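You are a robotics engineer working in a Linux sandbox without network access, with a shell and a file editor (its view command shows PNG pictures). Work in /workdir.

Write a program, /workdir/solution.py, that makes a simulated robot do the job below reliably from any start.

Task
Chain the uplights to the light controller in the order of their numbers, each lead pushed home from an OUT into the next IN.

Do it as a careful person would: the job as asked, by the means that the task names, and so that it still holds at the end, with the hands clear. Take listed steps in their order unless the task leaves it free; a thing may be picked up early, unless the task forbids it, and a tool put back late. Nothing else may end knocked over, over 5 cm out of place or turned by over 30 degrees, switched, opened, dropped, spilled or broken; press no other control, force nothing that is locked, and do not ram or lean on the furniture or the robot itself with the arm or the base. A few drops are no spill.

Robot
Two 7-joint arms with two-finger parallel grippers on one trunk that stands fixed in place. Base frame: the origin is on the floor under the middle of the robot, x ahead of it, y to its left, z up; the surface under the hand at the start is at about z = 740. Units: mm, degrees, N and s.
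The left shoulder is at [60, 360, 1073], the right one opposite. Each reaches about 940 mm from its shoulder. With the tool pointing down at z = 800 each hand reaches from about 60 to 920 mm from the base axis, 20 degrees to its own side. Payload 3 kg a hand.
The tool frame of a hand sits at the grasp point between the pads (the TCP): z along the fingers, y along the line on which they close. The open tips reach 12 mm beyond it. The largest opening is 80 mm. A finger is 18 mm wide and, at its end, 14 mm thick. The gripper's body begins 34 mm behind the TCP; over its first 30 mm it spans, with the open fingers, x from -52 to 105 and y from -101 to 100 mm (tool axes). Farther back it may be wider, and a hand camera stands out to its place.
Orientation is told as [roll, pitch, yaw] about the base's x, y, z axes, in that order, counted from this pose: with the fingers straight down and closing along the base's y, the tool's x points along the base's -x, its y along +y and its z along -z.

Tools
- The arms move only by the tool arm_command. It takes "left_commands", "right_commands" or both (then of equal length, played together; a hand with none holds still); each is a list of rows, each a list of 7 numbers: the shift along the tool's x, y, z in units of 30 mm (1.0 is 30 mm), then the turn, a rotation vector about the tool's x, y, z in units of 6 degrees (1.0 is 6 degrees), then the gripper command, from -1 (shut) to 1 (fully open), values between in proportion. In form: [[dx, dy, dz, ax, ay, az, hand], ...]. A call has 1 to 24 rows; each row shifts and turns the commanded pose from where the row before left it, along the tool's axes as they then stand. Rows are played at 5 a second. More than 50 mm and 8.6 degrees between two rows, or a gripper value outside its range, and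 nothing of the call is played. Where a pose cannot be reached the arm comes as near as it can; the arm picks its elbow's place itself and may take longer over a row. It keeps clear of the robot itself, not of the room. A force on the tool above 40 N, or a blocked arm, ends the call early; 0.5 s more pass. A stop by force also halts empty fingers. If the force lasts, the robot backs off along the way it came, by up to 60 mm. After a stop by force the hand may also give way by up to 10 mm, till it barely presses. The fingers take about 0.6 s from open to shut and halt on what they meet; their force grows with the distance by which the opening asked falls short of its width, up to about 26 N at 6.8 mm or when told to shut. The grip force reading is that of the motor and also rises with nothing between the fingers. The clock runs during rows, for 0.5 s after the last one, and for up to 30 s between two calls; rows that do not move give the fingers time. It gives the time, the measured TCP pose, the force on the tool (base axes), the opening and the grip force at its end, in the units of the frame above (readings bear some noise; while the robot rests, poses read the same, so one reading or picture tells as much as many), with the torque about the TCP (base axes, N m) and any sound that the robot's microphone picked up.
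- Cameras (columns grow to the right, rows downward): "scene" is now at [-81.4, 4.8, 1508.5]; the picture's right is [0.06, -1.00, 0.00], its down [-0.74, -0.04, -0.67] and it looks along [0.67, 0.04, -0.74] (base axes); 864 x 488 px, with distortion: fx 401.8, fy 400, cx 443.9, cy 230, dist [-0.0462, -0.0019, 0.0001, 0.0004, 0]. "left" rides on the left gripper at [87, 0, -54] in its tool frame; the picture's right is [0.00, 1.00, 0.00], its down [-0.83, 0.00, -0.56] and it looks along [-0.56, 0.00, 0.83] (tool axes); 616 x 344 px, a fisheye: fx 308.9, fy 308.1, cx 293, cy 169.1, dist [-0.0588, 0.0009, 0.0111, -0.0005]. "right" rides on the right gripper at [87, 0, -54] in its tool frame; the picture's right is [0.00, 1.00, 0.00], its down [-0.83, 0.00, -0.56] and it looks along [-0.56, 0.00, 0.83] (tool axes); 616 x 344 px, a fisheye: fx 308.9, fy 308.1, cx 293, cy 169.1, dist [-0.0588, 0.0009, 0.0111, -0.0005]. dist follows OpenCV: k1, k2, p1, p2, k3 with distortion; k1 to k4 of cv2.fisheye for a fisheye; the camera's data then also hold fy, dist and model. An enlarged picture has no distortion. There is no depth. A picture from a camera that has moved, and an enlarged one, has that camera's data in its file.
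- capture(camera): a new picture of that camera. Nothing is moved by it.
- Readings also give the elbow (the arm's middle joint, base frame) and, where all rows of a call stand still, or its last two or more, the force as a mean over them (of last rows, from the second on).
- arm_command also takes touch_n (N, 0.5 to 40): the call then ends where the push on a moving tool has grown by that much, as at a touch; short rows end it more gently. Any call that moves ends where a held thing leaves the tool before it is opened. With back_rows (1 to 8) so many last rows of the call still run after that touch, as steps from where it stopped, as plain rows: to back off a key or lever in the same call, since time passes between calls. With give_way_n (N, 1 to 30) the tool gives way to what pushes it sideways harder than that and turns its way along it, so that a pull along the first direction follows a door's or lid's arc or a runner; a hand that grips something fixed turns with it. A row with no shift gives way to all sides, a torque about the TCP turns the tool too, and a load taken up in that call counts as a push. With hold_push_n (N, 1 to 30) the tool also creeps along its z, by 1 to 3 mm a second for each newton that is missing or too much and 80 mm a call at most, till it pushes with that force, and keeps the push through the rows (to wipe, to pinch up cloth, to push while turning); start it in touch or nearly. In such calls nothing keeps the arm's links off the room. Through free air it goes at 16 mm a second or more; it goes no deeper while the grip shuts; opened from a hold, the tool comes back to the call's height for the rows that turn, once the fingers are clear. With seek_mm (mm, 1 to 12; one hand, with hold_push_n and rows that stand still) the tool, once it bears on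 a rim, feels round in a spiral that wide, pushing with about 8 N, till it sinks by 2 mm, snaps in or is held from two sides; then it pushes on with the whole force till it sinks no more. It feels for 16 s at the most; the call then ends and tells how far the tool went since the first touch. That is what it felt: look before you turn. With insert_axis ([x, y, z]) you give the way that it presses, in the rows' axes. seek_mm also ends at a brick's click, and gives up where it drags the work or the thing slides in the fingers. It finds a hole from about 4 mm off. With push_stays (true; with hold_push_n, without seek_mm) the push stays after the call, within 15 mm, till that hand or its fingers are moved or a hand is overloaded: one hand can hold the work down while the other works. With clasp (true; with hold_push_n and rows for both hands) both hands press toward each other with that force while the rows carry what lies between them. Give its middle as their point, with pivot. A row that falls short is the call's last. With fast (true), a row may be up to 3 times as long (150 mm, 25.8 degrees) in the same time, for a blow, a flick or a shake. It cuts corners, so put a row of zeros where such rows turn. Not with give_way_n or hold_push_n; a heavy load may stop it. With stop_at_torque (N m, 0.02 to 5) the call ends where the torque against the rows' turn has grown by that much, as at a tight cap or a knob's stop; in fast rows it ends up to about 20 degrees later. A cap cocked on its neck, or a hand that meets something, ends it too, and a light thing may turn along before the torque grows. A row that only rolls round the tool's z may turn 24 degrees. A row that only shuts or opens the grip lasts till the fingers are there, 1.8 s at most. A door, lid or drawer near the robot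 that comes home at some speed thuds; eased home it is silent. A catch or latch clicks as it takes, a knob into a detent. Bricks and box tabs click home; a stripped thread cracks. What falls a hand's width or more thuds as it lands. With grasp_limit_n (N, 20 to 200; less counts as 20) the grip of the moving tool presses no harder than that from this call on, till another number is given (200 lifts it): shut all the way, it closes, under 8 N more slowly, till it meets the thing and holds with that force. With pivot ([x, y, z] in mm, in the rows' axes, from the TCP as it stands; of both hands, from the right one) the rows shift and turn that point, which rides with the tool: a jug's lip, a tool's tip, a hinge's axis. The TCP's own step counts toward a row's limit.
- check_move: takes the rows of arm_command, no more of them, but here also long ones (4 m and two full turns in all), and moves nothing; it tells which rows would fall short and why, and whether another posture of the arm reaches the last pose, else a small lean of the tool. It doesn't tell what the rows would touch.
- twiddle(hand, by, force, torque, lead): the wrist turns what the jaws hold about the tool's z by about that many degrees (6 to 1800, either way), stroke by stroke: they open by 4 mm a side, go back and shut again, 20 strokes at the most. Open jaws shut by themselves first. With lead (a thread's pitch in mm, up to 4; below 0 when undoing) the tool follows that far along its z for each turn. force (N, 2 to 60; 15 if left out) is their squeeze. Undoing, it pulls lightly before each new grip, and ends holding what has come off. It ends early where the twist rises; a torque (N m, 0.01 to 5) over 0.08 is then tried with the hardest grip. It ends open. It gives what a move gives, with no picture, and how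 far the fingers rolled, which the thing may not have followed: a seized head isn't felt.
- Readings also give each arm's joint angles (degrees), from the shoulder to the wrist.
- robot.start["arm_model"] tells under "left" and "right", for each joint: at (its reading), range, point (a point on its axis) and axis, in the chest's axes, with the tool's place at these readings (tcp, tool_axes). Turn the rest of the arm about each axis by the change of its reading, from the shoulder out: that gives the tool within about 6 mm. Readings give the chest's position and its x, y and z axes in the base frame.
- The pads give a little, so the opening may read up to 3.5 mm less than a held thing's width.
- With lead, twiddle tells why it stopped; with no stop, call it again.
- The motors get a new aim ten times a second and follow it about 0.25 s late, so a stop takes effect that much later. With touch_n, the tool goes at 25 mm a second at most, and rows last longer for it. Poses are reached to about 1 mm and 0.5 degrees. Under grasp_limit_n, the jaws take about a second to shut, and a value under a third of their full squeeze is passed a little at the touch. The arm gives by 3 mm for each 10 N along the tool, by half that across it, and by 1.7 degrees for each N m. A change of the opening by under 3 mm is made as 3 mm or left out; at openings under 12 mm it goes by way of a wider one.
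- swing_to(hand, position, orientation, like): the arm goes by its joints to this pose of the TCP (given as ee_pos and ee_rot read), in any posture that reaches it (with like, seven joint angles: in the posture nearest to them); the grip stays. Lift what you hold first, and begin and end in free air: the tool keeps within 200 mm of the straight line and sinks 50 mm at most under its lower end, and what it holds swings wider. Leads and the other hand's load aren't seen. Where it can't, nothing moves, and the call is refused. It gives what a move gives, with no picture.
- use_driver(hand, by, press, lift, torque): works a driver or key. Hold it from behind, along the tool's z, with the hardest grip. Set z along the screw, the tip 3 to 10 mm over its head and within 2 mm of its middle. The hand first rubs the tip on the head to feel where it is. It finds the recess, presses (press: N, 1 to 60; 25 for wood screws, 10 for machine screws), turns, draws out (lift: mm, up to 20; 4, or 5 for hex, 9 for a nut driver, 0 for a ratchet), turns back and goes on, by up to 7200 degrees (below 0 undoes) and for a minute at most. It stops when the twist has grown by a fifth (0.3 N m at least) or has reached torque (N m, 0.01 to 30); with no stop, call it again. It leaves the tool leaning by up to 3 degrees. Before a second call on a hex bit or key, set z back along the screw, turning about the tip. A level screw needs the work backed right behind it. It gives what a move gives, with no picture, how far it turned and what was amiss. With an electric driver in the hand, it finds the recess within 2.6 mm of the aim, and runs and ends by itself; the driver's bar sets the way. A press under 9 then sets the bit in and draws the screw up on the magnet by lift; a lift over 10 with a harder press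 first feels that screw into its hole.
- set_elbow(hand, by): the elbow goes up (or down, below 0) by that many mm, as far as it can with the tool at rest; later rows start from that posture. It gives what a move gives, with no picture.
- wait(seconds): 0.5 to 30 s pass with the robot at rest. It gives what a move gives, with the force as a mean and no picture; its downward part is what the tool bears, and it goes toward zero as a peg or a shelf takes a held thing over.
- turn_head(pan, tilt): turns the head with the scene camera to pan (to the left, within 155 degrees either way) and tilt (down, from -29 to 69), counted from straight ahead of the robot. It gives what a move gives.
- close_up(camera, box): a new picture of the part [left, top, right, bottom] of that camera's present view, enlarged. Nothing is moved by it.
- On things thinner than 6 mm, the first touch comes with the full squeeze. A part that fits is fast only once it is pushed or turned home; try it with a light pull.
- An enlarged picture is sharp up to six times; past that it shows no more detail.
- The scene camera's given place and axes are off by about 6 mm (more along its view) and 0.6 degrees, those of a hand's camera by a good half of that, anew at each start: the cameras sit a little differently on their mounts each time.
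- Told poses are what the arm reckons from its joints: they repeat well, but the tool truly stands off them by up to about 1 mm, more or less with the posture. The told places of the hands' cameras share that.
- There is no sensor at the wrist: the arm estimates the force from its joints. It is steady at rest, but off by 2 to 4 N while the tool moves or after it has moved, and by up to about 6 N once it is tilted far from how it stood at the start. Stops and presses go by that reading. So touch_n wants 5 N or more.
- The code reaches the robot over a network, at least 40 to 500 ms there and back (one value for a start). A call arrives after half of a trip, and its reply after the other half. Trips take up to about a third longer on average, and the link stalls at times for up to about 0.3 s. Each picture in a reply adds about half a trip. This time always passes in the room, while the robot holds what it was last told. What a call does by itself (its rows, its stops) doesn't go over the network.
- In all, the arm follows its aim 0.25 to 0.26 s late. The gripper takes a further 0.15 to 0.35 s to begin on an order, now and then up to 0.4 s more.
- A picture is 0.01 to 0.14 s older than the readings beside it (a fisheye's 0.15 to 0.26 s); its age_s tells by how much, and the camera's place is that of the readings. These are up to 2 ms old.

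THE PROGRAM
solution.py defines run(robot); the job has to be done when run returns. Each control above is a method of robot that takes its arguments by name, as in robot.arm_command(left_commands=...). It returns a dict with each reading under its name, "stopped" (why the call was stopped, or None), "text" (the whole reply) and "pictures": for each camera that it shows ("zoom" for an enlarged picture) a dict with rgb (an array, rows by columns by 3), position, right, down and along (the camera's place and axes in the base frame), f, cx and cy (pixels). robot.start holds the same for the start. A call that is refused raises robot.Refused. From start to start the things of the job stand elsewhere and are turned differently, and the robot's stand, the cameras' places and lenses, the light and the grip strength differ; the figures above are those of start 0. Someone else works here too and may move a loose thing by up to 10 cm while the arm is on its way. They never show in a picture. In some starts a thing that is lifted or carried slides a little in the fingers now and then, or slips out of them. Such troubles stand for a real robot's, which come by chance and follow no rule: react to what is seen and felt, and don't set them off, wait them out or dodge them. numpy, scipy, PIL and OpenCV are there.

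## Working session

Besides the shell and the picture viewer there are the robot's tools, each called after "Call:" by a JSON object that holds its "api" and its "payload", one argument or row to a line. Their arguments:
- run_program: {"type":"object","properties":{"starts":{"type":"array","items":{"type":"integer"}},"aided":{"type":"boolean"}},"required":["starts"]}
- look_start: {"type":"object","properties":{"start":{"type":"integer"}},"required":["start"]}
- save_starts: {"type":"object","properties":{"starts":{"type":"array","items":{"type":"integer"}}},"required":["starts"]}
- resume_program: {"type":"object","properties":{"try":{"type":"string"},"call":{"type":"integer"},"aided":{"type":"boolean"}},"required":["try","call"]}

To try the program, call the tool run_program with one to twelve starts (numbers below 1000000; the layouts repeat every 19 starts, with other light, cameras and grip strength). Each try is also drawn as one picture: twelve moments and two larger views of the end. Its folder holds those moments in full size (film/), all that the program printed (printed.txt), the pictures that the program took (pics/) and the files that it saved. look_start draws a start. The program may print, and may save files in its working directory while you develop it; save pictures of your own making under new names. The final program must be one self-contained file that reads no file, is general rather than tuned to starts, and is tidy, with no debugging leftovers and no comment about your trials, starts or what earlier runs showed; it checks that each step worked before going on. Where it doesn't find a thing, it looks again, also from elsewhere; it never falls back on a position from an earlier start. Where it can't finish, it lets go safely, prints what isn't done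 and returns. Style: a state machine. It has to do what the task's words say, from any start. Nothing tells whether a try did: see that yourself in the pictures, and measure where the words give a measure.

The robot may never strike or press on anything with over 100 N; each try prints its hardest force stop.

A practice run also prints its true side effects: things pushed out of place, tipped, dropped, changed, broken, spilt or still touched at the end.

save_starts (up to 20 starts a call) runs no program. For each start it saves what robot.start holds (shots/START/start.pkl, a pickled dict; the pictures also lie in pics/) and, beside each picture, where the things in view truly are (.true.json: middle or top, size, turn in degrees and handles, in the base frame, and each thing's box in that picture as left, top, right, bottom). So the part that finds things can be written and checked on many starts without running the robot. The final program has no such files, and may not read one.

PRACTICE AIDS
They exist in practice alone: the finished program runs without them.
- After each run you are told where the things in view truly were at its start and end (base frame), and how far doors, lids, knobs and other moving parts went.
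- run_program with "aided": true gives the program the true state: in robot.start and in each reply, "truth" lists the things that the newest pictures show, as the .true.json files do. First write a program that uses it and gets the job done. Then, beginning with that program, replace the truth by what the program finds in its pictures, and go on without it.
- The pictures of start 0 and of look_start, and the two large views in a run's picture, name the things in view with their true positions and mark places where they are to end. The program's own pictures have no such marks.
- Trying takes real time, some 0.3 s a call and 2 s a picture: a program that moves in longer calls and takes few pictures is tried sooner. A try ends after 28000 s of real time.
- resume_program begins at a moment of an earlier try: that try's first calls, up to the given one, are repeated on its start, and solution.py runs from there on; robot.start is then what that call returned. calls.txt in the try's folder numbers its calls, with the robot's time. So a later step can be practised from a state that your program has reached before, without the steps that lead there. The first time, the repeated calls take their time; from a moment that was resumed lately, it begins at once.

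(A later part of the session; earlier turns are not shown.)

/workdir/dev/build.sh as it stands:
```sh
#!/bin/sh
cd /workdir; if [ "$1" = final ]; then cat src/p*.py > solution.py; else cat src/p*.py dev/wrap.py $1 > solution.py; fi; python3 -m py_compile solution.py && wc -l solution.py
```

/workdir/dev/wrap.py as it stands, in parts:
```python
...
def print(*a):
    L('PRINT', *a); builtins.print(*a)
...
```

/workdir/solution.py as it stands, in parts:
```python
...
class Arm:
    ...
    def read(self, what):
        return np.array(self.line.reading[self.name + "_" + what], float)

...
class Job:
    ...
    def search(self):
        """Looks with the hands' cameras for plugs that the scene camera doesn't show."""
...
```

```bash
cd /workdir && cat src/p6_plan.py
```

```text
# ---------------------------------------------------------------- what to do next

NEAREST_TO_FACE = 24.7
IN_THE_WAY, MOST_CLEARINGS = 30.0, 3
CRAMPED, ROOMY = 4.5, 7.0
NUDGE_TILT, FINGER_LEAD, FEET_RADIUS, MOST_NUDGED = 45.0, 15.0, 75.0, 45.0


class Errand:
    """What is to be done with one plug: pushed into a socket or, when shifting, laid where that can be done.

    The anchors are points that the plug's cord has to reach; the zone is ground on which it mustn't be laid."""

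    def __init__(self, bench, plug, socket, anchors=(), zone=(), shifting=False):
        self.bench, self.plug, self.socket = bench, plug, socket
        self.anchors, self.zone, self.shifting = anchors, zone, shifting
        self.arms = self.arm = self.postures = self.grasp = self.lifting = self.lowering = None
        self.hold = self.unloaded = None
        self.roll, self.twist, self.mark, self.misses, self.inside = 0.0, 0.0, 0.0, 0, False

    @property
    def device(self):
        return self.bench.devices[self.socket[0]]

    @property
    def seat(self):
        return self.bench.seat(self.socket)

    @property
    def thickness(self):
        return self.grasp.thickness if self.grasp else 2 * BARREL_RADIUS

    @property
    def depth(self):
        """How far the held plug's pin is in the socket."""
        return PIN + float((self.hold.plug(self.arm.pose).front - self.seat.front) @ self.seat.axis)

    @property
    def room_ahead(self):
        """How much farther the hand may go before its body comes too near the device's face."""
        return float((self.seat.front - self.arm.pose[0]) @ self.seat.axis) - NEAREST_TO_FACE

    def inserted(self, depth, twist=0.0):
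        """The hand's pose that has the pin so deep in the socket. The socket levels the plug as it enters."""
        along = np.interp(depth, (4.0, 12.0), (PIN, GRIP_POINT))
        return self.hold.pose(self.seat.at(depth - PIN), self.seat.yaw, self.roll + twist, along)

    def aiming(self, hold):
        """The pose from which the hand's camera sees the socket, and the plug against a plain face."""
        number, port = self.socket
        across, height = (np.sign(PORTS["uplight"][port]) * 45.0, 112.0) if number else (25.0, 72.0)
        poses = [hold.pose(self.device.world([-back, across, height]), self.device.yaw)
                 for back in (85.0, 105.0, 130.0, 160.0)]
        return next((pose for pose in poses if clearance(pose, 15.0, self.bench.obstacles, hold) > 15.0), poses[-1])

    def choose_roll(self):
        own = (self.device, self.bench.plugged.get(self.socket))
        others = [thing for thing in self.bench.obstacles if thing not in own]
        self.roll, self.twist, self.mark = roll_and_twist(self.hold or proper_hold(None), self.seat, others)

    def ease(self, arm, *places):
        """How much reach the arm has to spare in holding the plug properly at these places."""
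        return min(arm.spare_reach(proper_hold(None).pose(place.front, place.yaw)) for place in places)

    def pushing(self):
        """The poses that the hand passes from above the table to where the plug is home."""
        hold = proper_hold(None)
        home = [hold.pose(self.seat.front, self.seat.yaw, self.roll + side * self.twist) for side in (-1, 1)]
        return [self.aiming(hold)] + home

    def choose_arm(self, arms):
        """Chooses the arm and its posture. If neither arm can do it all, the plug has to be shifted first."""
        self.arms, choices = arms, []
        self.choose_roll()
        pose = proper_hold(None).pose(self.plug.front, self.plug.yaw)
        loose = self.socket not in self.bench.plugged
        taking = [at_height(pose, ABOVE_ALL), pose, at_height(pose, CARRY_HEIGHT)] if loose else []
        for arm in sorted(arms, key=lambda arm: -self.ease(arm, self.plug, self.seat)):
            if not self.shifting and self.ease(arm, self.plug, self.seat) > SPARE_REACH:
                path = [arm.overview(self.plug)] + taking + self.pushing()
                choices.append((*arm.linkage.best_postures(path, arm.angles), arm))
                if choices[-1][0] > GOOD_ROOM:
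                    break
        room, self.postures, self.arm = max(choices, key=lambda choice: choice[0], default=(-99.0, None, None))
        if room < 0.0:
            self.shifting, self.arm = True, max(arms, key=lambda arm: self.ease(arm, self.plug))
            self.postures = self.arm.linkage.best_postures([self.arm.overview(self.plug)] * 2, self.arm.angles)[1]

    def choose_grasp(self, cord, clutter, failed):
        """Chooses how to take the plug."""
        self.grasp = best_grasp(grasps_of(self.plug, cord), self.arm, self.bench.obstacles, clutter, failed)
        if self.grasp is None:
            raise Setback("the %s plug can't be taken" % self.plug.colour)
        self.shifting = self.shifting or not self.grasp.proper

    def choose_way(self, clutter):
        """Chooses how to lift the plug, and how to lay it down if it isn't pushed in."""
        grasp, obstacles, spot = self.grasp, self.bench.obstacles, self.spot()
        place, height = grasp.pose_at(spot), CARRY_HEIGHT + 1.2 * grasp.cord_taken
        if grasp.drags:
            self.lifting, self.lowering = [shifted(grasp.pose, 12.0 * UP)], [shifted(place, 12.0 * UP)] * 2 + [place]
            return
        shedding = grasp.shedding(clutter, self.slack_behind())
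        if shedding and path_clearance([grasp.pose] + shedding, self.thickness, obstacles) > 4.0:
            self.lifting = shedding + [at_height((shedding[-1][0], grasp.pose[1]), height)]
        else:
            self.lifting = way_up(grasp.pose, height, self.thickness, obstacles, grasp.hold)
        near, top = way_up(place, height, self.thickness, obstacles, grasp.hold)
        self.lowering = [shifted(top, 0.8 * grasp.cord_taken * spot.axis), near, place]

    def spot(self):
        """Where to lay the plug. One that comes back from its socket goes to a new place, for a different next try."""
        end = self.seat if self.bench.anchored(self.plug.colour) else self.plug
        side = np.sign(end.tail[1] - self.anchors[0][1])
        zone = self.zone if self.shifting else np.vstack([self.zone, self.plug.middle])
        spot = free_spot(self.bench, self.grasp, self.anchors, side, zone, self.misfit)
        if spot is None and self.shifting:
            raise Setback("there is no room for the %s plug" % self.plug.colour)
        return spot or self.plug

    def slack_behind(self):
        """How far the grasped point can be drawn back before the cord comes taut."""
        slides = np.arange(0.0, 200.0, 10.0)
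        spans = apart(self.grasp.point - np.outer(slides, self.plug.axis), self.anchors[0])
        return float(slides[spans > TETHER - self.grasp.cord_taken].min(initial=200.0))

    def misfit(self, spot):
        """What speaks against laying the plug at a spot, and against taking it from there to its socket."""
        pose = self.grasp.pose_at(spot)
        if not self.arm.reaches(pose):
            return np.inf
        laying, taking = (clearance(shifted(near, 10.0 * UP), 30.0, self.bench.obstacles)
                          for near in (pose, proper_hold(None).pose(spot.front, spot.yaw)))
        stranded = max(self.ease(arm, spot, self.seat) for arm in self.arms) < 2 * SPARE_REACH
        return np.inf if laying < 12.0 else 12.0 * stranded + max(22.0 - min(laying, taking), 0.0) / 2.0

    def way(self):
        """The poses that the hand will pass once the grasp is chosen."""
        end = self.lowering if self.shifting else self.pushing()
        return [at_height(self.grasp.pose, ABOVE_ALL), self.grasp.pose] + self.lifting + end


def cord_between(start, end):
    """The curve in which the cord between two plugs hangs."""
    share = np.linspace(0.0, 1.0, 40)[:, None]
    for reach in np.arange(20.0, 400.0, 5.0):
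        knots = start.tail, 3 * (start.tail - reach * start.axis), 3 * (end.tail - reach * end.axis), end.tail
        curve = sum(share ** i * (1.0 - share) ** (3 - i) * knot for i, knot in enumerate(knots))
        if np.linalg.norm(np.diff(curve, axis=0), axis=1).sum() > CORD:
            break
    return curve


def lead_colours(bench):
    """For each link the colour of its lead: the one that is begun, else the handiest."""
    def cost(colour, link):
        begun = {bench.plugged[socket].colour for socket in link if socket in bench.plugged}
        offset = (sum(plug.front[1] for plug in bench.plugs(colour))
                  - sum(bench.seat(socket).front[1] for socket in link))
        return offset ** 2 + 1e9 * len(begun - {colour})

    return min(itertools.permutations(HUES), key=lambda order: sum(map(cost, order, CHAIN)))


class Plan:
    """Chooses the next errand. The links are closed in the order of the chain.

    A plug must not get under the cord of an earlier link, or the leads would tangle. So a plug that
    lies where such a cord will hang is put away first: into its own socket, or aside."""

    def __init__(self, bench, clearings):
        self.bench, self.clearings, self.colours = bench, clearings, lead_colours(bench)
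        self.now = next(index for index in range(len(CHAIN)) if self.loose(index))
        self.zones = [self.loops_before(index) for index in range(len(CHAIN))]

    def loose(self, index):
        return self.bench.loose[self.colours[index]]

    def loops_before(self, index):
        curves = [cord_between(*map(self.bench.seat, link)) for link in CHAIN[:index]]
        return self.bench.behind(np.reshape(curves, (-1, 3)))

    def in_the_way(self, index):
        """That loose plug of a link's lead which is nearest to the link's zone, if it is too near."""
        gaps = [apart(plug.at(FOOTPRINT), self.zones[index]).min() for plug in self.loose(index)]
        if min(gaps, default=IN_THE_WAY) < IN_THE_WAY and self.clearings[index] < MOST_CLEARINGS:
            return self.loose(index)[int(np.argmin(gaps))]
        return None

    def pairs(self, index):
        """The loose plugs of a link's lead, each with the open socket on its side."""
        sockets = [socket for socket in CHAIN[index] if socket not in self.bench.plugged]
        return list(zip(sorted(self.loose(index), key=lambda plug: plug.front[1]),
                        sorted(sockets, key=lambda socket: self.bench.seat(socket).front[1])))

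    def partner(self, plug):
        return next(other for other in self.bench.plugs(plug.colour) if other is not plug)

    def aside(self, index, plug):
        self.clearings[index] += 1
        socket = next(socket for other, socket in self.pairs(index) if other is plug)
        return Errand(self.bench, plug, socket, [self.partner(plug).tail], self.zones[index], True)

    def into(self, index, plug, socket):
        """The errand that puts a plug into a socket, or first brings the lead's other plug near enough."""
        partner, seat = self.partner(plug), self.bench.seat(socket)
        if len(self.loose(index)) == 2 and length(partner.tail - seat.tail) > TETHER:
            other = next(other for other in CHAIN[index] if other != socket)
            return Errand(self.bench, partner, other, [plug.tail, seat.tail], self.zones[index], True)
        return Errand(self.bench, plug, socket, [partner.tail], self.zones[index], False)

    def early(self, index):
        """Of a link's plugs and sockets, the pair whose socket is the nearer to those of the first link."""
        middle = np.mean([self.bench.seat(socket).front for socket in CHAIN[0]], axis=0)
        return min(self.pairs(index), key=lambda pair: length(self.bench.seat(pair[1]).front - middle))

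    def first(self, index):
        """The plug and the socket to go on with: the other plug is to stay in reach, and clear of the cord."""
        def cost(pair):
            plug, socket = pair
            partner, seat = self.partner(plug), self.bench.seat(socket)
            other = self.bench.seat(next(other for other in CHAIN[index] if other != socket))
            beside = np.sign(other.front[1] - seat.front[1]) * ((partner.middle - seat.front) @ seat.frame[:, 1])
            return (max(length(partner.tail - seat.tail) - TETHER, 0.0) / 2.0 + max(60.0 - beside, 0.0) / 30.0
                    + 2.0 * (pair not in pairs) + 0.1 * (socket[1] == "IN"))

        pairs = self.pairs(index)
        return min(((plug, socket) for plug, _ in pairs for _, socket in pairs), key=cost)

    def errand(self):
        bench, now = self.bench, self.now
        under = now < 2 and bench.lies_under(self.colours[2], self.colours[1])
        if now < 2 and not under:
            self.zones[2] = np.concatenate([self.zones[2], bench.behind(bench.cords[self.colours[1]][::12])])
        for index in (1, 2) if under else (2, 1):
            plug = self.in_the_way(index) if index > now else None
            if plug is None:
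                continue
            if len(self.loose(index)) < 2 or (index == 2 and not under):
                return self.aside(index, plug)
            plug, socket = self.early(index)
            self.zones[now] = np.concatenate([self.zones[now], cord_between(bench.seat(socket), self.partner(plug))])
            covered = self.in_the_way(now) if now == 0 else None
            return self.aside(now, covered) if covered else self.into(index, plug, socket)
        return self.into(now, *self.first(now))


def room_at(socket, devices):
    """The mark for the hand's room at a socket, with the other plugs in their sockets."""
    seats = {other: Plug(None, devices[other[0]].socket(other[1]), devices[other[0]].inward)
             for link in CHAIN for other in link}
    things = [seat for other, seat in seats.items() if other not in (socket, (socket[0], "OUT"))]
    things += [device for device in devices if device.number != socket[0]]
    near = [thing for thing in things if thing.distance(seats[socket].tail) < 150.0]
    return roll_and_twist(proper_hold(None), seats[socket], near)[2]


class Nudge:
    """A short push on an uplight's face with the shut fingers, and what it is expected to do."""

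    def __init__(self, device, offset, slant, distance):
        self.before, self.device = device, device
        self.start = device.world([0.0, offset, SOCKET_HEIGHT + 2.0])
        self.shift = distance * heading(device.yaw + slant)
        for share in np.arange(10) / 10.0:
            lever = (self.start + share * self.shift - self.device.middle) * [1.0, 1.0, 0.0]
            spin = np.degrees(np.cross(lever, self.shift / 10.0)[2] / (FEET_RADIUS ** 2 + lever @ lever))
            swing = self.device.origin - self.start - share * self.shift
            self.device = self.device.moved([*(self.shift / 10.0 + turn(UP, spin) @ swing - swing), spin])
        self.moved = max(length(self.device.middle - device.middle), 1.7 * abs(self.device.yaw - device.yaw))
        self.arm = self.postures = self.path = None

    def poses(self, roll):
        """Before the face, at the face, at the end of the push, and drawn back from there."""
        end = self.start + self.shift
        stations = ((self.start, self.before, 12.0), (self.start, self.before, 0.0),
                    (end, self.device, 0.0), (end, self.device, 20.0))
        return [(point - (FINGER_LEAD + back) * device.inward, hand_axes(device.yaw, NUDGE_TILT, roll))
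                for point, device, back in stations]

    def find_way(self, bench, arms):
        """Whether an arm can do it; if so, its way is kept."""
        others = [thing for thing in bench.obstacles if thing is not self.before]
        if any(other.distance(self.device.case).min() < 3.0 for other in bench.devices if other is not self.before):
            return False
        poses = max((self.poses(roll) for roll in (0.0, -20.0, 20.0)),
                    key=lambda path: min(path_clearance(path, 0.0, others), 9.0))
        self.arm = max(arms, key=lambda arm: arm.spare_reach(poses[2]))
        if path_clearance(poses, 0.0, others) < 4.0 or not self.arm.reaches(poses[2]):
            return False
        down = way_up(poses[0], ABOVE_ALL, 0.0, bench.obstacles)[::-1]
        self.path = [at_height((down[0][0], hand_axes(self.before.yaw)), SWING_HEIGHT)] + down + poses
        room, self.postures = self.arm.linkage.best_postures(self.path, self.arm.angles)
        return room > 0.0


def best_nudge(bench, socket, arms, nudged):
    """The least nudge of an uplight that makes room for the hand at a socket without taking it from the others."""
    seat = bench.seat(socket)
    others = [other for link in CHAIN for other in link if other != socket and other not in bench.plugged]

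    def devices_after(nudge):
        return [nudge.device if device is nudge.before else device for device in bench.devices]

    def spares_others(nudge, room):
        return all(room_at(other, devices_after(nudge)) > min(room_at(other, bench.devices) - 0.5, room - 2.0)
                   for other in others)

    nudges = [Nudge(device, offset, slant, distance)
              for device in bench.devices[1:] if device.distance(seat.tail) < 130.0
              for offset, slant in ((0.0, 0.0), (-45.0, 0.0), (45.0, 0.0), (-45.0, -20.0), (45.0, 20.0))
              for distance in (15.0, 28.0, 42.0)]
    rated = [(min(room_at(socket, devices_after(nudge)), ROOMY), nudge) for nudge in nudges
             if nudge.moved + nudged[nudge.before.number] < MOST_NUDGED]
    present = room_at(socket, bench.devices)
    for room, nudge in sorted(rated, key=lambda choice: 0.03 * choice[1].moved - choice[0]):
        if room > present + 1.5 and nudge.find_way(bench, arms) and spares_others(nudge, room):
            return nudge
    return None
```

```bash
cd /workdir && cat src/p3_arm.py
```

```text
# ---------------------------------------------------------------- the hand and the room it needs
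# A pose is the tool's position and its axes. The hand leans back by TILT when it holds a plug, so
# that it stays clear of a device's face when the plug is home.

TILT, GRIP_BACK, GRIP_HEIGHT = 28.0, 31.5, 16.0
GRIP_POINT = -GRIP_BACK + (GRIP_HEIGHT - BARREL_RADIUS) * np.tan(np.radians(TILT))
CARRY_HEIGHT, ABOVE_ALL, SWING_HEIGHT = TABLE + 85.0, TABLE + 190.0, TABLE + 270.0
CAMERA, CAMERA_LEAN = np.array([87.0, 0.0, -54.0]), 34.2
SPARE_REACH, GOOD_ROOM, MOST_YAW = 12.0, 12.0, 110.0


class Setback(Exception):
    """A step didn't come out as it should."""


def hand_axes(yaw, tilt=TILT, roll=0.0):
    return turn(UP, yaw) @ turn([1, 0, 0], roll) @ turn([0, 1, 0], -tilt) @ np.diag([-1.0, 1.0, -1.0])


def looking(eye, yaw, tilt):
    axes = hand_axes(yaw, tilt)
    return eye - axes @ CAMERA, axes


def shifted(pose, by):
    return pose[0] + by, pose[1]


def at_height(pose, z):
    return shifted(pose, (z - pose[0][2]) * UP)


def drawn_back(pose, by):
    return shifted(pose, -by * pose[1][:, 2])


def spin_between(axes, other):
    return np.degrees(Rotation.from_matrix(axes.T @ other).as_rotvec())


def alike(pose, other, distance, angle):
    return length(pose[0] - other[0]) < distance and length(spin_between(pose[1], other[1])) < angle


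def steps(start, goal, step, angle):
    """Evenly spaced poses from start to goal, without the first."""
    spin = spin_between(start[1], goal[1])
    count = int(max(length(goal[0] - start[0]) / step, length(spin) / angle)) + 1
    return [(start[0] + share * (goal[0] - start[0]), start[1] @ turn(spin, share))
            for share in np.arange(1, count + 1) / count]


class Hold:
    """How a plug sits in the hand, in the tool's axes."""

    def __init__(self, plug, pose):
        self.colour = plug.colour
        self.front, self.axis = (plug.front - pose[0]) @ pose[1], plug.axis @ pose[1]

    def plug(self, pose):
        return Plug(self.colour, pose[0] + pose[1] @ self.front, pose[1] @ self.axis)

    def pose(self, front, yaw, roll=0.0, along=GRIP_POINT):
        """The hand's pose that has the plug at front and pointing to yaw.

        A plug can pitch between the pads; it is then in place at the point that along names."""
        axes = hand_axes(yaw, TILT, roll)
        return front + along * heading(yaw) - axes @ (self.front + along * self.axis), axes


def proper_hold(colour):
    return Hold(Plug(colour, [GRIP_BACK, 0.0, BARREL_RADIUS], heading(0.0)), (GRIP_HEIGHT * UP, hand_axes(0.0)))


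def balls(x, y, z, radius):
    return np.array(list(itertools.product(x, y, z, [radius])), float)


HAND_BODY = np.concatenate([
    balls((-9, 9), np.linspace(-91, 91, 27), np.linspace(-102, -45, 8), 10),
    balls((-48, -32), (-13, 0, 13), (-80, -66, -52), 4),
    balls((85, 93, 100), (-4, 4), (-74, -62), 10),
    balls((0,), (0,), (-150, -165), 44),
    balls((0,), (0,), (-205, -235), 55),
])


def clearance(pose, opening, obstacles, hold=None):
    """The gap between the hand, with the plug it holds, and the obstacles or the table."""
    fingers = [balls((0,), (y, -y), z, radius) for y, z, radius in (
        (opening / 2 + 6, (4, -6), 10), (opening / 2 + 12, (-18, -30), 12))]
    pin = [] if hold is None else [np.array([[*(hold.front + along * hold.axis), 5.0] for along in (0, 12, 25)])]
    parts = np.concatenate([HAND_BODY] + fingers + pin)
    points = parts[:, :3] @ pose[1].T + pose[0]
    gaps = [(thing.distance(points) - parts[:, 3]).min() for thing in obstacles]
    return float(min(gaps + [(points[:len(HAND_BODY), 2] - HAND_BODY[:, 3]).min() - TABLE]))


def path_clearance(poses, opening, obstacles, hold=None):
    return min(clearance(pose, opening, obstacles, hold)
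               for a, b in zip(poses, poses[1:]) for pose in steps(a, b, 12.0, 6.0))


def clearest(paths, opening, obstacles, hold=None):
    """The first of these paths that is about as clear as its ends are, else the clearest."""
    enough = min(13.0, *(clearance(paths[0][end], opening, obstacles, hold) for end in (0, -1))) - 1.0
    gaps = []
    for path in paths:
        gaps.append(path_clearance(path, opening, obstacles, hold))
        if gaps[-1] >= enough:
            break
    return paths[int(np.argmax(gaps))]


def route(start, goal, opening, obstacles, hold=None):
    """Poses that lead to goal clear of the obstacles: straight, else round them on the robot's side."""
    paths = [[start, goal]]
    for back in (0.0, 30.0, 60.0, 100.0, 150.0):
        x = min(start[0][0], goal[0][0]) - back
        paths.append([start] + [shifted(pose, [x - pose[0][0], 0.0, 0.0]) for pose in (start, goal)] + [goal])
    return clearest(paths, opening, obstacles, hold)[1:]


def way_up(pose, height, opening, obstacles, hold=None):
    """Poses that lead from pose back along the fingers and then up to a height."""
    near = drawn_back(pose, 30.0)
    tops = [at_height(shifted(near, [-back, side, 0.0]), max(height, near[0][2]))
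            for back in (15.0, 50.0, 100.0) for side in (0.0, -0.6 * back, 0.6 * back)]
    return [near, clearest([[near, top] for top in tops], opening, obstacles, hold)[-1]]


def roll_and_twist(hold, seat, obstacles):
    """The roll about the plug's axis that lets the hand past the obstacles, the room to twist, and a mark for it."""
    rolls = np.arange(-54.0, 55.0, 1.5)
    entry, half_in, home = ([clearance(hold.pose(seat.at(along), seat.yaw, roll), 2 * BARREL_RADIUS, obstacles)
                             for roll in rolls] for along in (-34.0, -15.0, 0.0))
    choices = []
    for reach in range(1, 9):
        twisting = minimum_filter1d(np.minimum(half_in, home), 2 * reach + 1, mode="constant", cval=-99.0)
        least = np.minimum(entry, twisting)
        marks = np.interp(least, (-99.0, 0.0, 3.0, 12.0), (-250.0, 0.0, 3.45, 4.8)) + 0.6 * reach - 0.01 * np.abs(rolls)
        choices.append((marks.max(), rolls[marks.argmax()], 1.5 * reach))
    mark, roll, twist = max(choices)
    return roll, twist, mark


# ---------------------------------------------------------------- the robot

class Linkage:
    """An arm's joints and links, for choosing a posture in which it follows a path well."""

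    def __init__(self, model, chest):
        self.at, self.range = np.array(model["at"]), np.array(model["range"])
        self.points, self.axes = np.array(model["point"]) + chest, unit(np.array(model["axis"]))
        self.tool = np.array(model["tcp"]) + chest, np.array(model["tool_axes"]).T
        self.shoulder = self.points[0]
        self.outmost = abs(self.shoulder[1]) + 80.0

    def forward(self, angles):
        """The tool's pose, the elbow's place and the Jacobian at these angles."""
        spins = Rotation.from_rotvec(np.radians(angles - self.at)[:, None] * self.axes).as_matrix()
        frame, origin, points, axes = np.eye(3), np.zeros(3), [], []
        for point, axis, spin in zip(self.points, self.axes, spins):
            points.append(origin + frame @ point)
            axes.append(frame @ axis)
            origin, frame = origin + frame @ (point - spin @ point), frame @ spin
        position = origin + frame @ self.tool[0]
        jacobian = np.hstack([np.cross(axes, position - points) / 300.0, axes]).T
        return (position, frame @ self.tool[1]), points[3], jacobian

    def toward(self, angles, pose, rounds):
        """The angles that take the tool to a pose with the least motion, and the room that they leave.

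        Room is the least of the margins, in degrees or their like: to the joints' ends, to a straight
        wrist, to singular postures, and to the elbow's outmost place."""
        for _ in range(rounds):
            now, elbow, jacobian = self.forward(angles)
            miss = np.append((pose[0] - now[0]) / 300.0, np.radians(now[1] @ spin_between(now[1], pose[1])))
            step = jacobian.T @ np.linalg.solve(jacobian @ jacobian.T + 1e-4 * np.eye(6), miss)
            angles = angles + np.degrees(step) / max(1.0, length(step) / 0.6)
        return angles, min((angles - self.range[:, 0]).min(), (self.range[:, 1] - angles).min() + 5.0,
                           angles[5] / 2 + 15.0, 150.0 * np.linalg.svd(jacobian, compute_uv=False)[-1],
                           (self.outmost - elbow[1] * np.sign(self.shoulder[1])) / 2,
                           99.0 - 3000.0 * length(miss))

    def room_along(self, angles, path):
        least = np.inf
        for pose in [pose for a, b in zip(path, path[1:]) for pose in steps(a, b, 70.0, 14.0)]:
            angles, room = self.toward(angles, pose, 3)
            least = min(least, room)
            if least < -20.0:
                break
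        return least

    def postures(self, pose):
        """Postures that reach a pose, with the elbow swung to all its places."""
        found = []
        for swing, wrist in itertools.product((-40.0, 20.0, 80.0), (-60.0, 60.0)):
            seed = np.array([swing + 15.0, 20.0 + 0.4 * abs(swing), -0.8 * swing, 130.0, wrist, 60.0, 0.0])
            first = self.toward(seed, pose, 9)[0]
            for sense in (1.0, -1.0):
                angles, drift = first, sense * np.linalg.svd(self.forward(first)[2])[2][-1]
                for _ in range(16):
                    angles, room = self.toward(angles + 22.0 * drift, pose, 2)
                    free = np.linalg.svd(self.forward(angles)[2])[2][-1]
                    drift = free * np.sign(free @ drift)
                    if room > 5.0 and all(length(angles - other) > 15.0 for other in found):
                        found.append(angles)
        return found

    def best_postures(self, path, present):
        """The most room that a path can have, and a few unlike postures to begin it in, the best first."""
        choices = [(min(self.room_along(angles, path), 30.0), angles) for angles in self.postures(path[0])]
        choices.sort(key=lambda choice: 0.02 * length(choice[1] - present) - choice[0])
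        best = []
        for room, angles in choices:
            if room > min(choices[0][0] - 1.0, 5.0) and all(length(angles - other) > 45.0 for other in best):
                best.append(angles)
        return choices[0][0] if choices else -99.0, best[:4]


class Line:
    """The line to the robot. It keeps the latest readings and what was heard."""

    def __init__(self, robot):
        self.robot, self.reading, self.sounds = robot, robot.start, []

    def order(self, control, **arguments):
        self.reading = getattr(self.robot, control)(**arguments)
        self.sounds.append(str(self.reading.get("heard") or ""))
        return self.reading

    def heard(self, sound):
        return any(sound in text for text in self.sounds)

    def capture(self, camera):
        return self.robot.capture(camera=camera)["pictures"][camera]

    def close_up(self, camera, whole, points, aspect):
        """An enlarged picture of that part of the whole view in which the points lie."""
        size = np.array(whole.bright.shape[::-1], float)
        pixels = np.clip(whole.project(points), 0.0, size)
        low, high = pixels.min(axis=0), pixels.max(axis=0)
        half = np.minimum(np.array([aspect, 1.0]) * ((high - low) / [aspect, 1.0]).max(), size - 1.0) / 2
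        middle = np.clip((low + high) / 2, half + 0.1, size - half - 0.1)
        box = [float(edge) for edge in (*(middle - half), *(middle + half))]
        return self.robot.close_up(camera=camera, box=box)["pictures"]["zoom"]


class Head:
    def __init__(self, line):
        self.line, self.mount, self.direction, self.whole = line, np.zeros(6), None, None

    def look(self, direction, points=None):
        """What the scene camera sees with the head at this pan and tilt; enlarged round any points."""
        if direction != self.direction:
            self.line.order("turn_head", pan=direction[0], tilt=direction[1])
        if direction != self.direction or points is None:
            picture = self.line.capture("scene")
            frame = np.array([picture[key] for key in ("right", "down", "along")], float).T
            self.direction, self.whole = direction, View(picture, frame, self.mount)
        if points is None:
            return self.whole
        picture = self.line.close_up("scene", self.whole.remount(self.mount), points, 16.0 / 9.0)
        return View(picture, self.whole.frame, self.mount)


class Arm:
    def __init__(self, line, name):
        self.line, self.name = line, name
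        self.asked = 80.0
        self.mount = np.zeros(6)
        self.first_pose, self.first_picture = self.pose, line.reading["pictures"][name]
        self.linkage = Linkage(line.reading["arm_model"][name], np.array(line.reading["chest position"]))
        self.rest = (np.array([380.0, 340.0 * SIDE[name], 1200.0]), hand_axes(0.0, 0.0))

    def read(self, what):
        return np.array(self.line.reading[self.name + "_" + what], float)

    @property
    def pose(self):
        angles = Rotation.from_euler("xyz", self.read("ee_rot"), degrees=True)
        return self.read("ee_pos"), angles.as_matrix() @ hand_axes(0.0, 0.0)

    @property
    def opening(self):
        return float(self.read("opening"))

    @property
    def angles(self):
        return self.read("joint angles")

    def keep_off(self, wall):
        """Keeps the resting hand and the elbow away from a wall on this arm's side."""
        self.rest[0][1] = SIDE[self.name] * min(340.0, abs(wall.y) - 260.0)
        self.linkage.outmost = min(440.0, abs(wall.y) - 70.0)

    def spare_reach(self, pose):
        """How much farther the arm could stretch at this pose, from the lengths of its links."""
        wrist = pose[0] - 207.0 * pose[1][:, 2] - self.linkage.shoulder
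        along = wrist @ pose[1][:, 2]
        return 717.0 - float(np.hypot(along, length(wrist - along * pose[1][:, 2]) - 88.0))

    def reaches(self, pose):
        return self.spare_reach(pose) > SPARE_REACH and abs(yaw_of(np.cross(pose[1][:, 1], UP))) < MOST_YAW

    def row(self, shift=(0.0, 0.0, 0.0), spin=(0.0, 0.0, 0.0)):
        return [float(value) for value in (*np.divide(shift, 30.0), *np.divide(spin, 6.0), self.asked / 40.0 - 1.0)]

    def play(self, rows, **options):
        """Plays the rows and tells why they were stopped, if they were."""
        for first in range(0, len(rows), 24):
            reply = self.line.order("arm_command", **{self.name + "_commands": rows[first:first + 24]}, **options)
            if reply["stopped"]:
                return reply["stopped"]
        return None

    def trace(self, poses, **options):
        """Makes the steps that lie between the poses, from wherever the arm was last sent."""
        return self.play([self.row((b[0] - a[0]) @ a[1], spin_between(a[1], b[1]))
                          for a, b in zip(poses, poses[1:])], **options)

    def follow(self, path, step, **options):
        poses = [self.pose]
        for goal in path:
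            poses += steps(poses[-1], goal, step, min(7.5, step / 3.0))
        return self.trace(poses, **options)

    def is_at(self, pose, distance=2.5, angle=1.5):
        return alike(self.pose, pose, distance, angle)

    def move(self, *path, step=35.0, **options):
        stopped = self.follow(path, step, **options)
        if not stopped and not self.is_at(path[-1]):
            stopped = self.follow(path[-1:], step, **options)
        if stopped or not self.is_at(path[-1]):
            raise Setback("the %s arm didn't arrive: %s" % (self.name, stopped or "it fell short"))

    def settle(self, pose):
        for _ in range(2):
            if not self.is_at(pose, 0.6, 0.5):
                self.follow([pose], 10.0)

    def feel_to(self, pose, step, force=7.0):
        """Goes to the pose slowly, halting at a touch, and tells by how much it stayed short."""
        self.follow([pose], step, touch_n=force)
        return length(self.pose[0] - pose[0])

    def grip(self, opening):
        self.asked = float(opening)
        self.play([self.row()])

    def travel(self, pose):
        """From above the devices to another pose above them."""
        now, then = self.pose[0][2], pose[0][2]
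        self.move(at_height(self.pose, max(now, ABOVE_ALL)), at_height(pose, (max(now, then) + then) / 2), pose)

    def overview(self, plug):
        """A pose high above a plug from which the hand's camera sees it."""
        yaw = float(np.clip(plug.yaw, -60.0, 60.0))
        poses = [at_height((plug.middle - back * heading(way), hand_axes(way, tilt)), SWING_HEIGHT)
                 for back, tilt in ((20.0, -10.0), (70.0, 0.0), (120.0, 12.0), (170.0, 24.0)) for way in (yaw, 0.0)]
        return next((pose for pose in poses if self.spare_reach(pose) > 50.0), poses[-1])

    def swing(self, pose, postures):
        """From high above the table to another such pose, in the first of the postures that the arm can get into."""
        orientation = Rotation.from_matrix(pose[1] @ hand_axes(0.0, 0.0)).as_euler("xyz", degrees=True)
        for _ in range(2):
            for angles in postures:
                with contextlib.suppress(self.line.robot.Refused):
                    self.line.order("swing_to", hand=self.name, position=pose[0].tolist(),
                                    orientation=orientation.tolist(), like=angles.tolist())
                    return
            if self.is_at(pose):
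                return
            self.follow([pose], 45.0)

    def prepare(self, path):
        """High above the table: changes the posture if the arm wouldn't follow a path well in this one."""
        path = [self.pose] + path
        room = self.linkage.room_along(self.angles, path)
        if room < GOOD_ROOM / 2:
            better, postures = self.linkage.best_postures(path, self.angles)
            if better > room + 4.0:
                self.swing(self.pose, postures)

    def park(self):
        """From above the devices to the arm's resting posture, out of the scene camera's view."""
        upright = self.linkage.toward(np.array([0.0, -45.0, 0.0, 140.0, 0.0, 85.0, 0.0]), self.rest, 9)[0]
        if self.pose[0][2] < SWING_HEIGHT - 5.0:
            self.follow([at_height(self.pose, SWING_HEIGHT)], 45.0)
        if not self.is_at(self.rest, 30.0, 5.0) or np.abs(self.angles - upright).max() > 30.0:
            self.swing(self.rest, [upright])

    def look(self, points=None):
        """What the hand's camera sees once the arm is at rest; enlarged round any points."""
        self.play([self.row()] * 2)
        position, axes = self.pose
        if points is None:
            return View(self.line.capture(self.name), axes, self.mount)
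        then = (points - position) @ axes @ self.first_pose[1].T + self.first_pose[0]
        whole = View(self.first_picture, axes, np.zeros(6))
        return View(self.line.close_up(self.name, whole, then, 1.0), axes, self.mount)
```

```bash
cd /workdir && dev/build.sh final && awk 'length>120' solution.py | wc -l; python3 -m pyflakes solution.py 2>&1 | head; python3 - <<'E'
import re,ast,collections
s=open('solution.py').read()
t=ast.parse(s)
names=collections.Counter(re.findall(r'[A-Za-z_][A-Za-z_0-9]*',s))
defs=[n.name for n in ast.walk(t) if isinstance(n,(ast.FunctionDef,ast.ClassDef))]
consts=[n.id for a in t.body if isinstance(a,ast.Assign) for x in a.targets for n in ast.walk(x) if isinstance(n,ast.Name)]
print([d for d in defs+consts if names[d]<2])
print([ (i+1,l) for i,l in enumerate(s.splitlines()) if re.search(r'open\(|pickle|truth|imwrite|trial|\brun \d|start \d|debug|sleep',l)])
import random
random.seed(5)
L=list(range(19)); random.shuffle(L)
print([ (random.randrange(1000,50000)*19+l) for l in L])
E
sed -n 1,30p solution.py
```

```text
1941 solution.py
0
python3.13: No module named pyflakes
['__str__']
[(492, '        def misses(trial):'), (493, '            return ((drawn(model(trial)) - pixels) * normals).sum(axis=1) / tolerance'), (495, '        def cost(trial):'), (496, '            miss = misses(trial)[sure]'), (497, '            return np.concatenate([np.sign(miss) * np.sqrt(np.log1p(miss * miss)), trial / slack])')]
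[733651, 329469, 35327, 929447, 288871, 527229, 367022, 245709, 503920, 217736, 108576, 191789, 788436, 787842, 572901, 176757, 183670, 21215, 25620]
"""Chain the uplights to the light controller with the three leads.

Units are mm, degrees and N. The frame of a device has its origin on the table under the middle of
its front face, x into the device and z up. A plug is told by the front of its barrel and by the
direction of its pin.
"""
import contextlib
import functools
import itertools

import cv2
import numpy as np
from scipy.ndimage import gaussian_filter1d, map_coordinates, minimum_filter1d
from scipy.optimize import least_squares
from scipy.spatial.distance import cdist
from scipy.spatial.transform import Rotation

TABLE = 740.0
UP = np.array([0.0, 0.0, 1.0])
HANDS = ("left", "right")
SIDE = {"left": 1.0, "right": -1.0}

# The things of the job.
SOCKET_HEIGHT = 50.0
SIZE = {"uplight": (125.0, 125.0, 159.0), "controller": (140.0, 170.0, 90.0)}
PORTS = {"uplight": {"IN": 31.0, "OUT": -31.0}, "controller": {"OUT": -44.8}}
LABEL_HEIGHT, LABEL_RADIUS = 120.7, 22.6
PIN, BARREL, BOOT, CORD = 30.0, 32.0, 12.0, 430.0
PIN_RADIUS, BARREL_RADIUS, BOOT_RADIUS, CORD_RADIUS, ROUNDING = 3.2, 7.3, 4.5, 2.5, 0.6
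HUES = {"red": 0.0, "yellow": 48.0, "blue": 222.0}
```

```bash
cd /workdir && grep -n '\bguess\b' src/p2_fit.py | head -5; sed -n 70,100p src/p2_fit.py
```

```text
def drawn(parts):
    """The pixels at which each (view, image, edges) has its edges."""
    return np.concatenate([view.project(edges[:, 0]) for view, _, edges in parts])


def fit_edges(model, slack, reaches, contrast, tolerance=1.0, start=0.0):
    """The change that lays a model on its pictures, and which edges then agree with them.

    model(change) gives a (view, image, edges) for each picture; slack is how far each entry of the
    change is expected to go; tolerance is in pixels."""
    change = np.zeros(len(slack)) + start
    for reach in reaches:
        found = [find_edges(*part, reach, contrast) for part in model(change)]
        pixels, normals, sure = map(np.concatenate, zip(*found))

        def misses(trial):
            return ((drawn(model(trial)) - pixels) * normals).sum(axis=1) / tolerance

        def cost(trial):
            miss = misses(trial)[sure]
            return np.concatenate([np.sign(miss) * np.sqrt(np.log1p(miss * miss)), trial / slack])

        change = least_squares(cost, change, x_scale=slack, max_nfev=12).x
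    return change, sure & (np.abs(misses(change)) < 1.5)


def locate_device(view, device, reach, from_above):
    """The device as it lies best on the edges near its supposed place, and the share that agree.

    A view from the front tells little about its turn, which is then kept nearly as it is."""
```

```bash
cd /workdir && sed -i 's/\btrial\b/guess/g' src/p2_fit.py && dev/build.sh final && grep -c guess solution.py && rm -rf /tmp/src_033 && cp -r src /tmp/src_033; md5sum solution.py
```

```text
1941 solution.py
5
1f39ec8be6f599931f1f7b685b3494a6  solution.py
```

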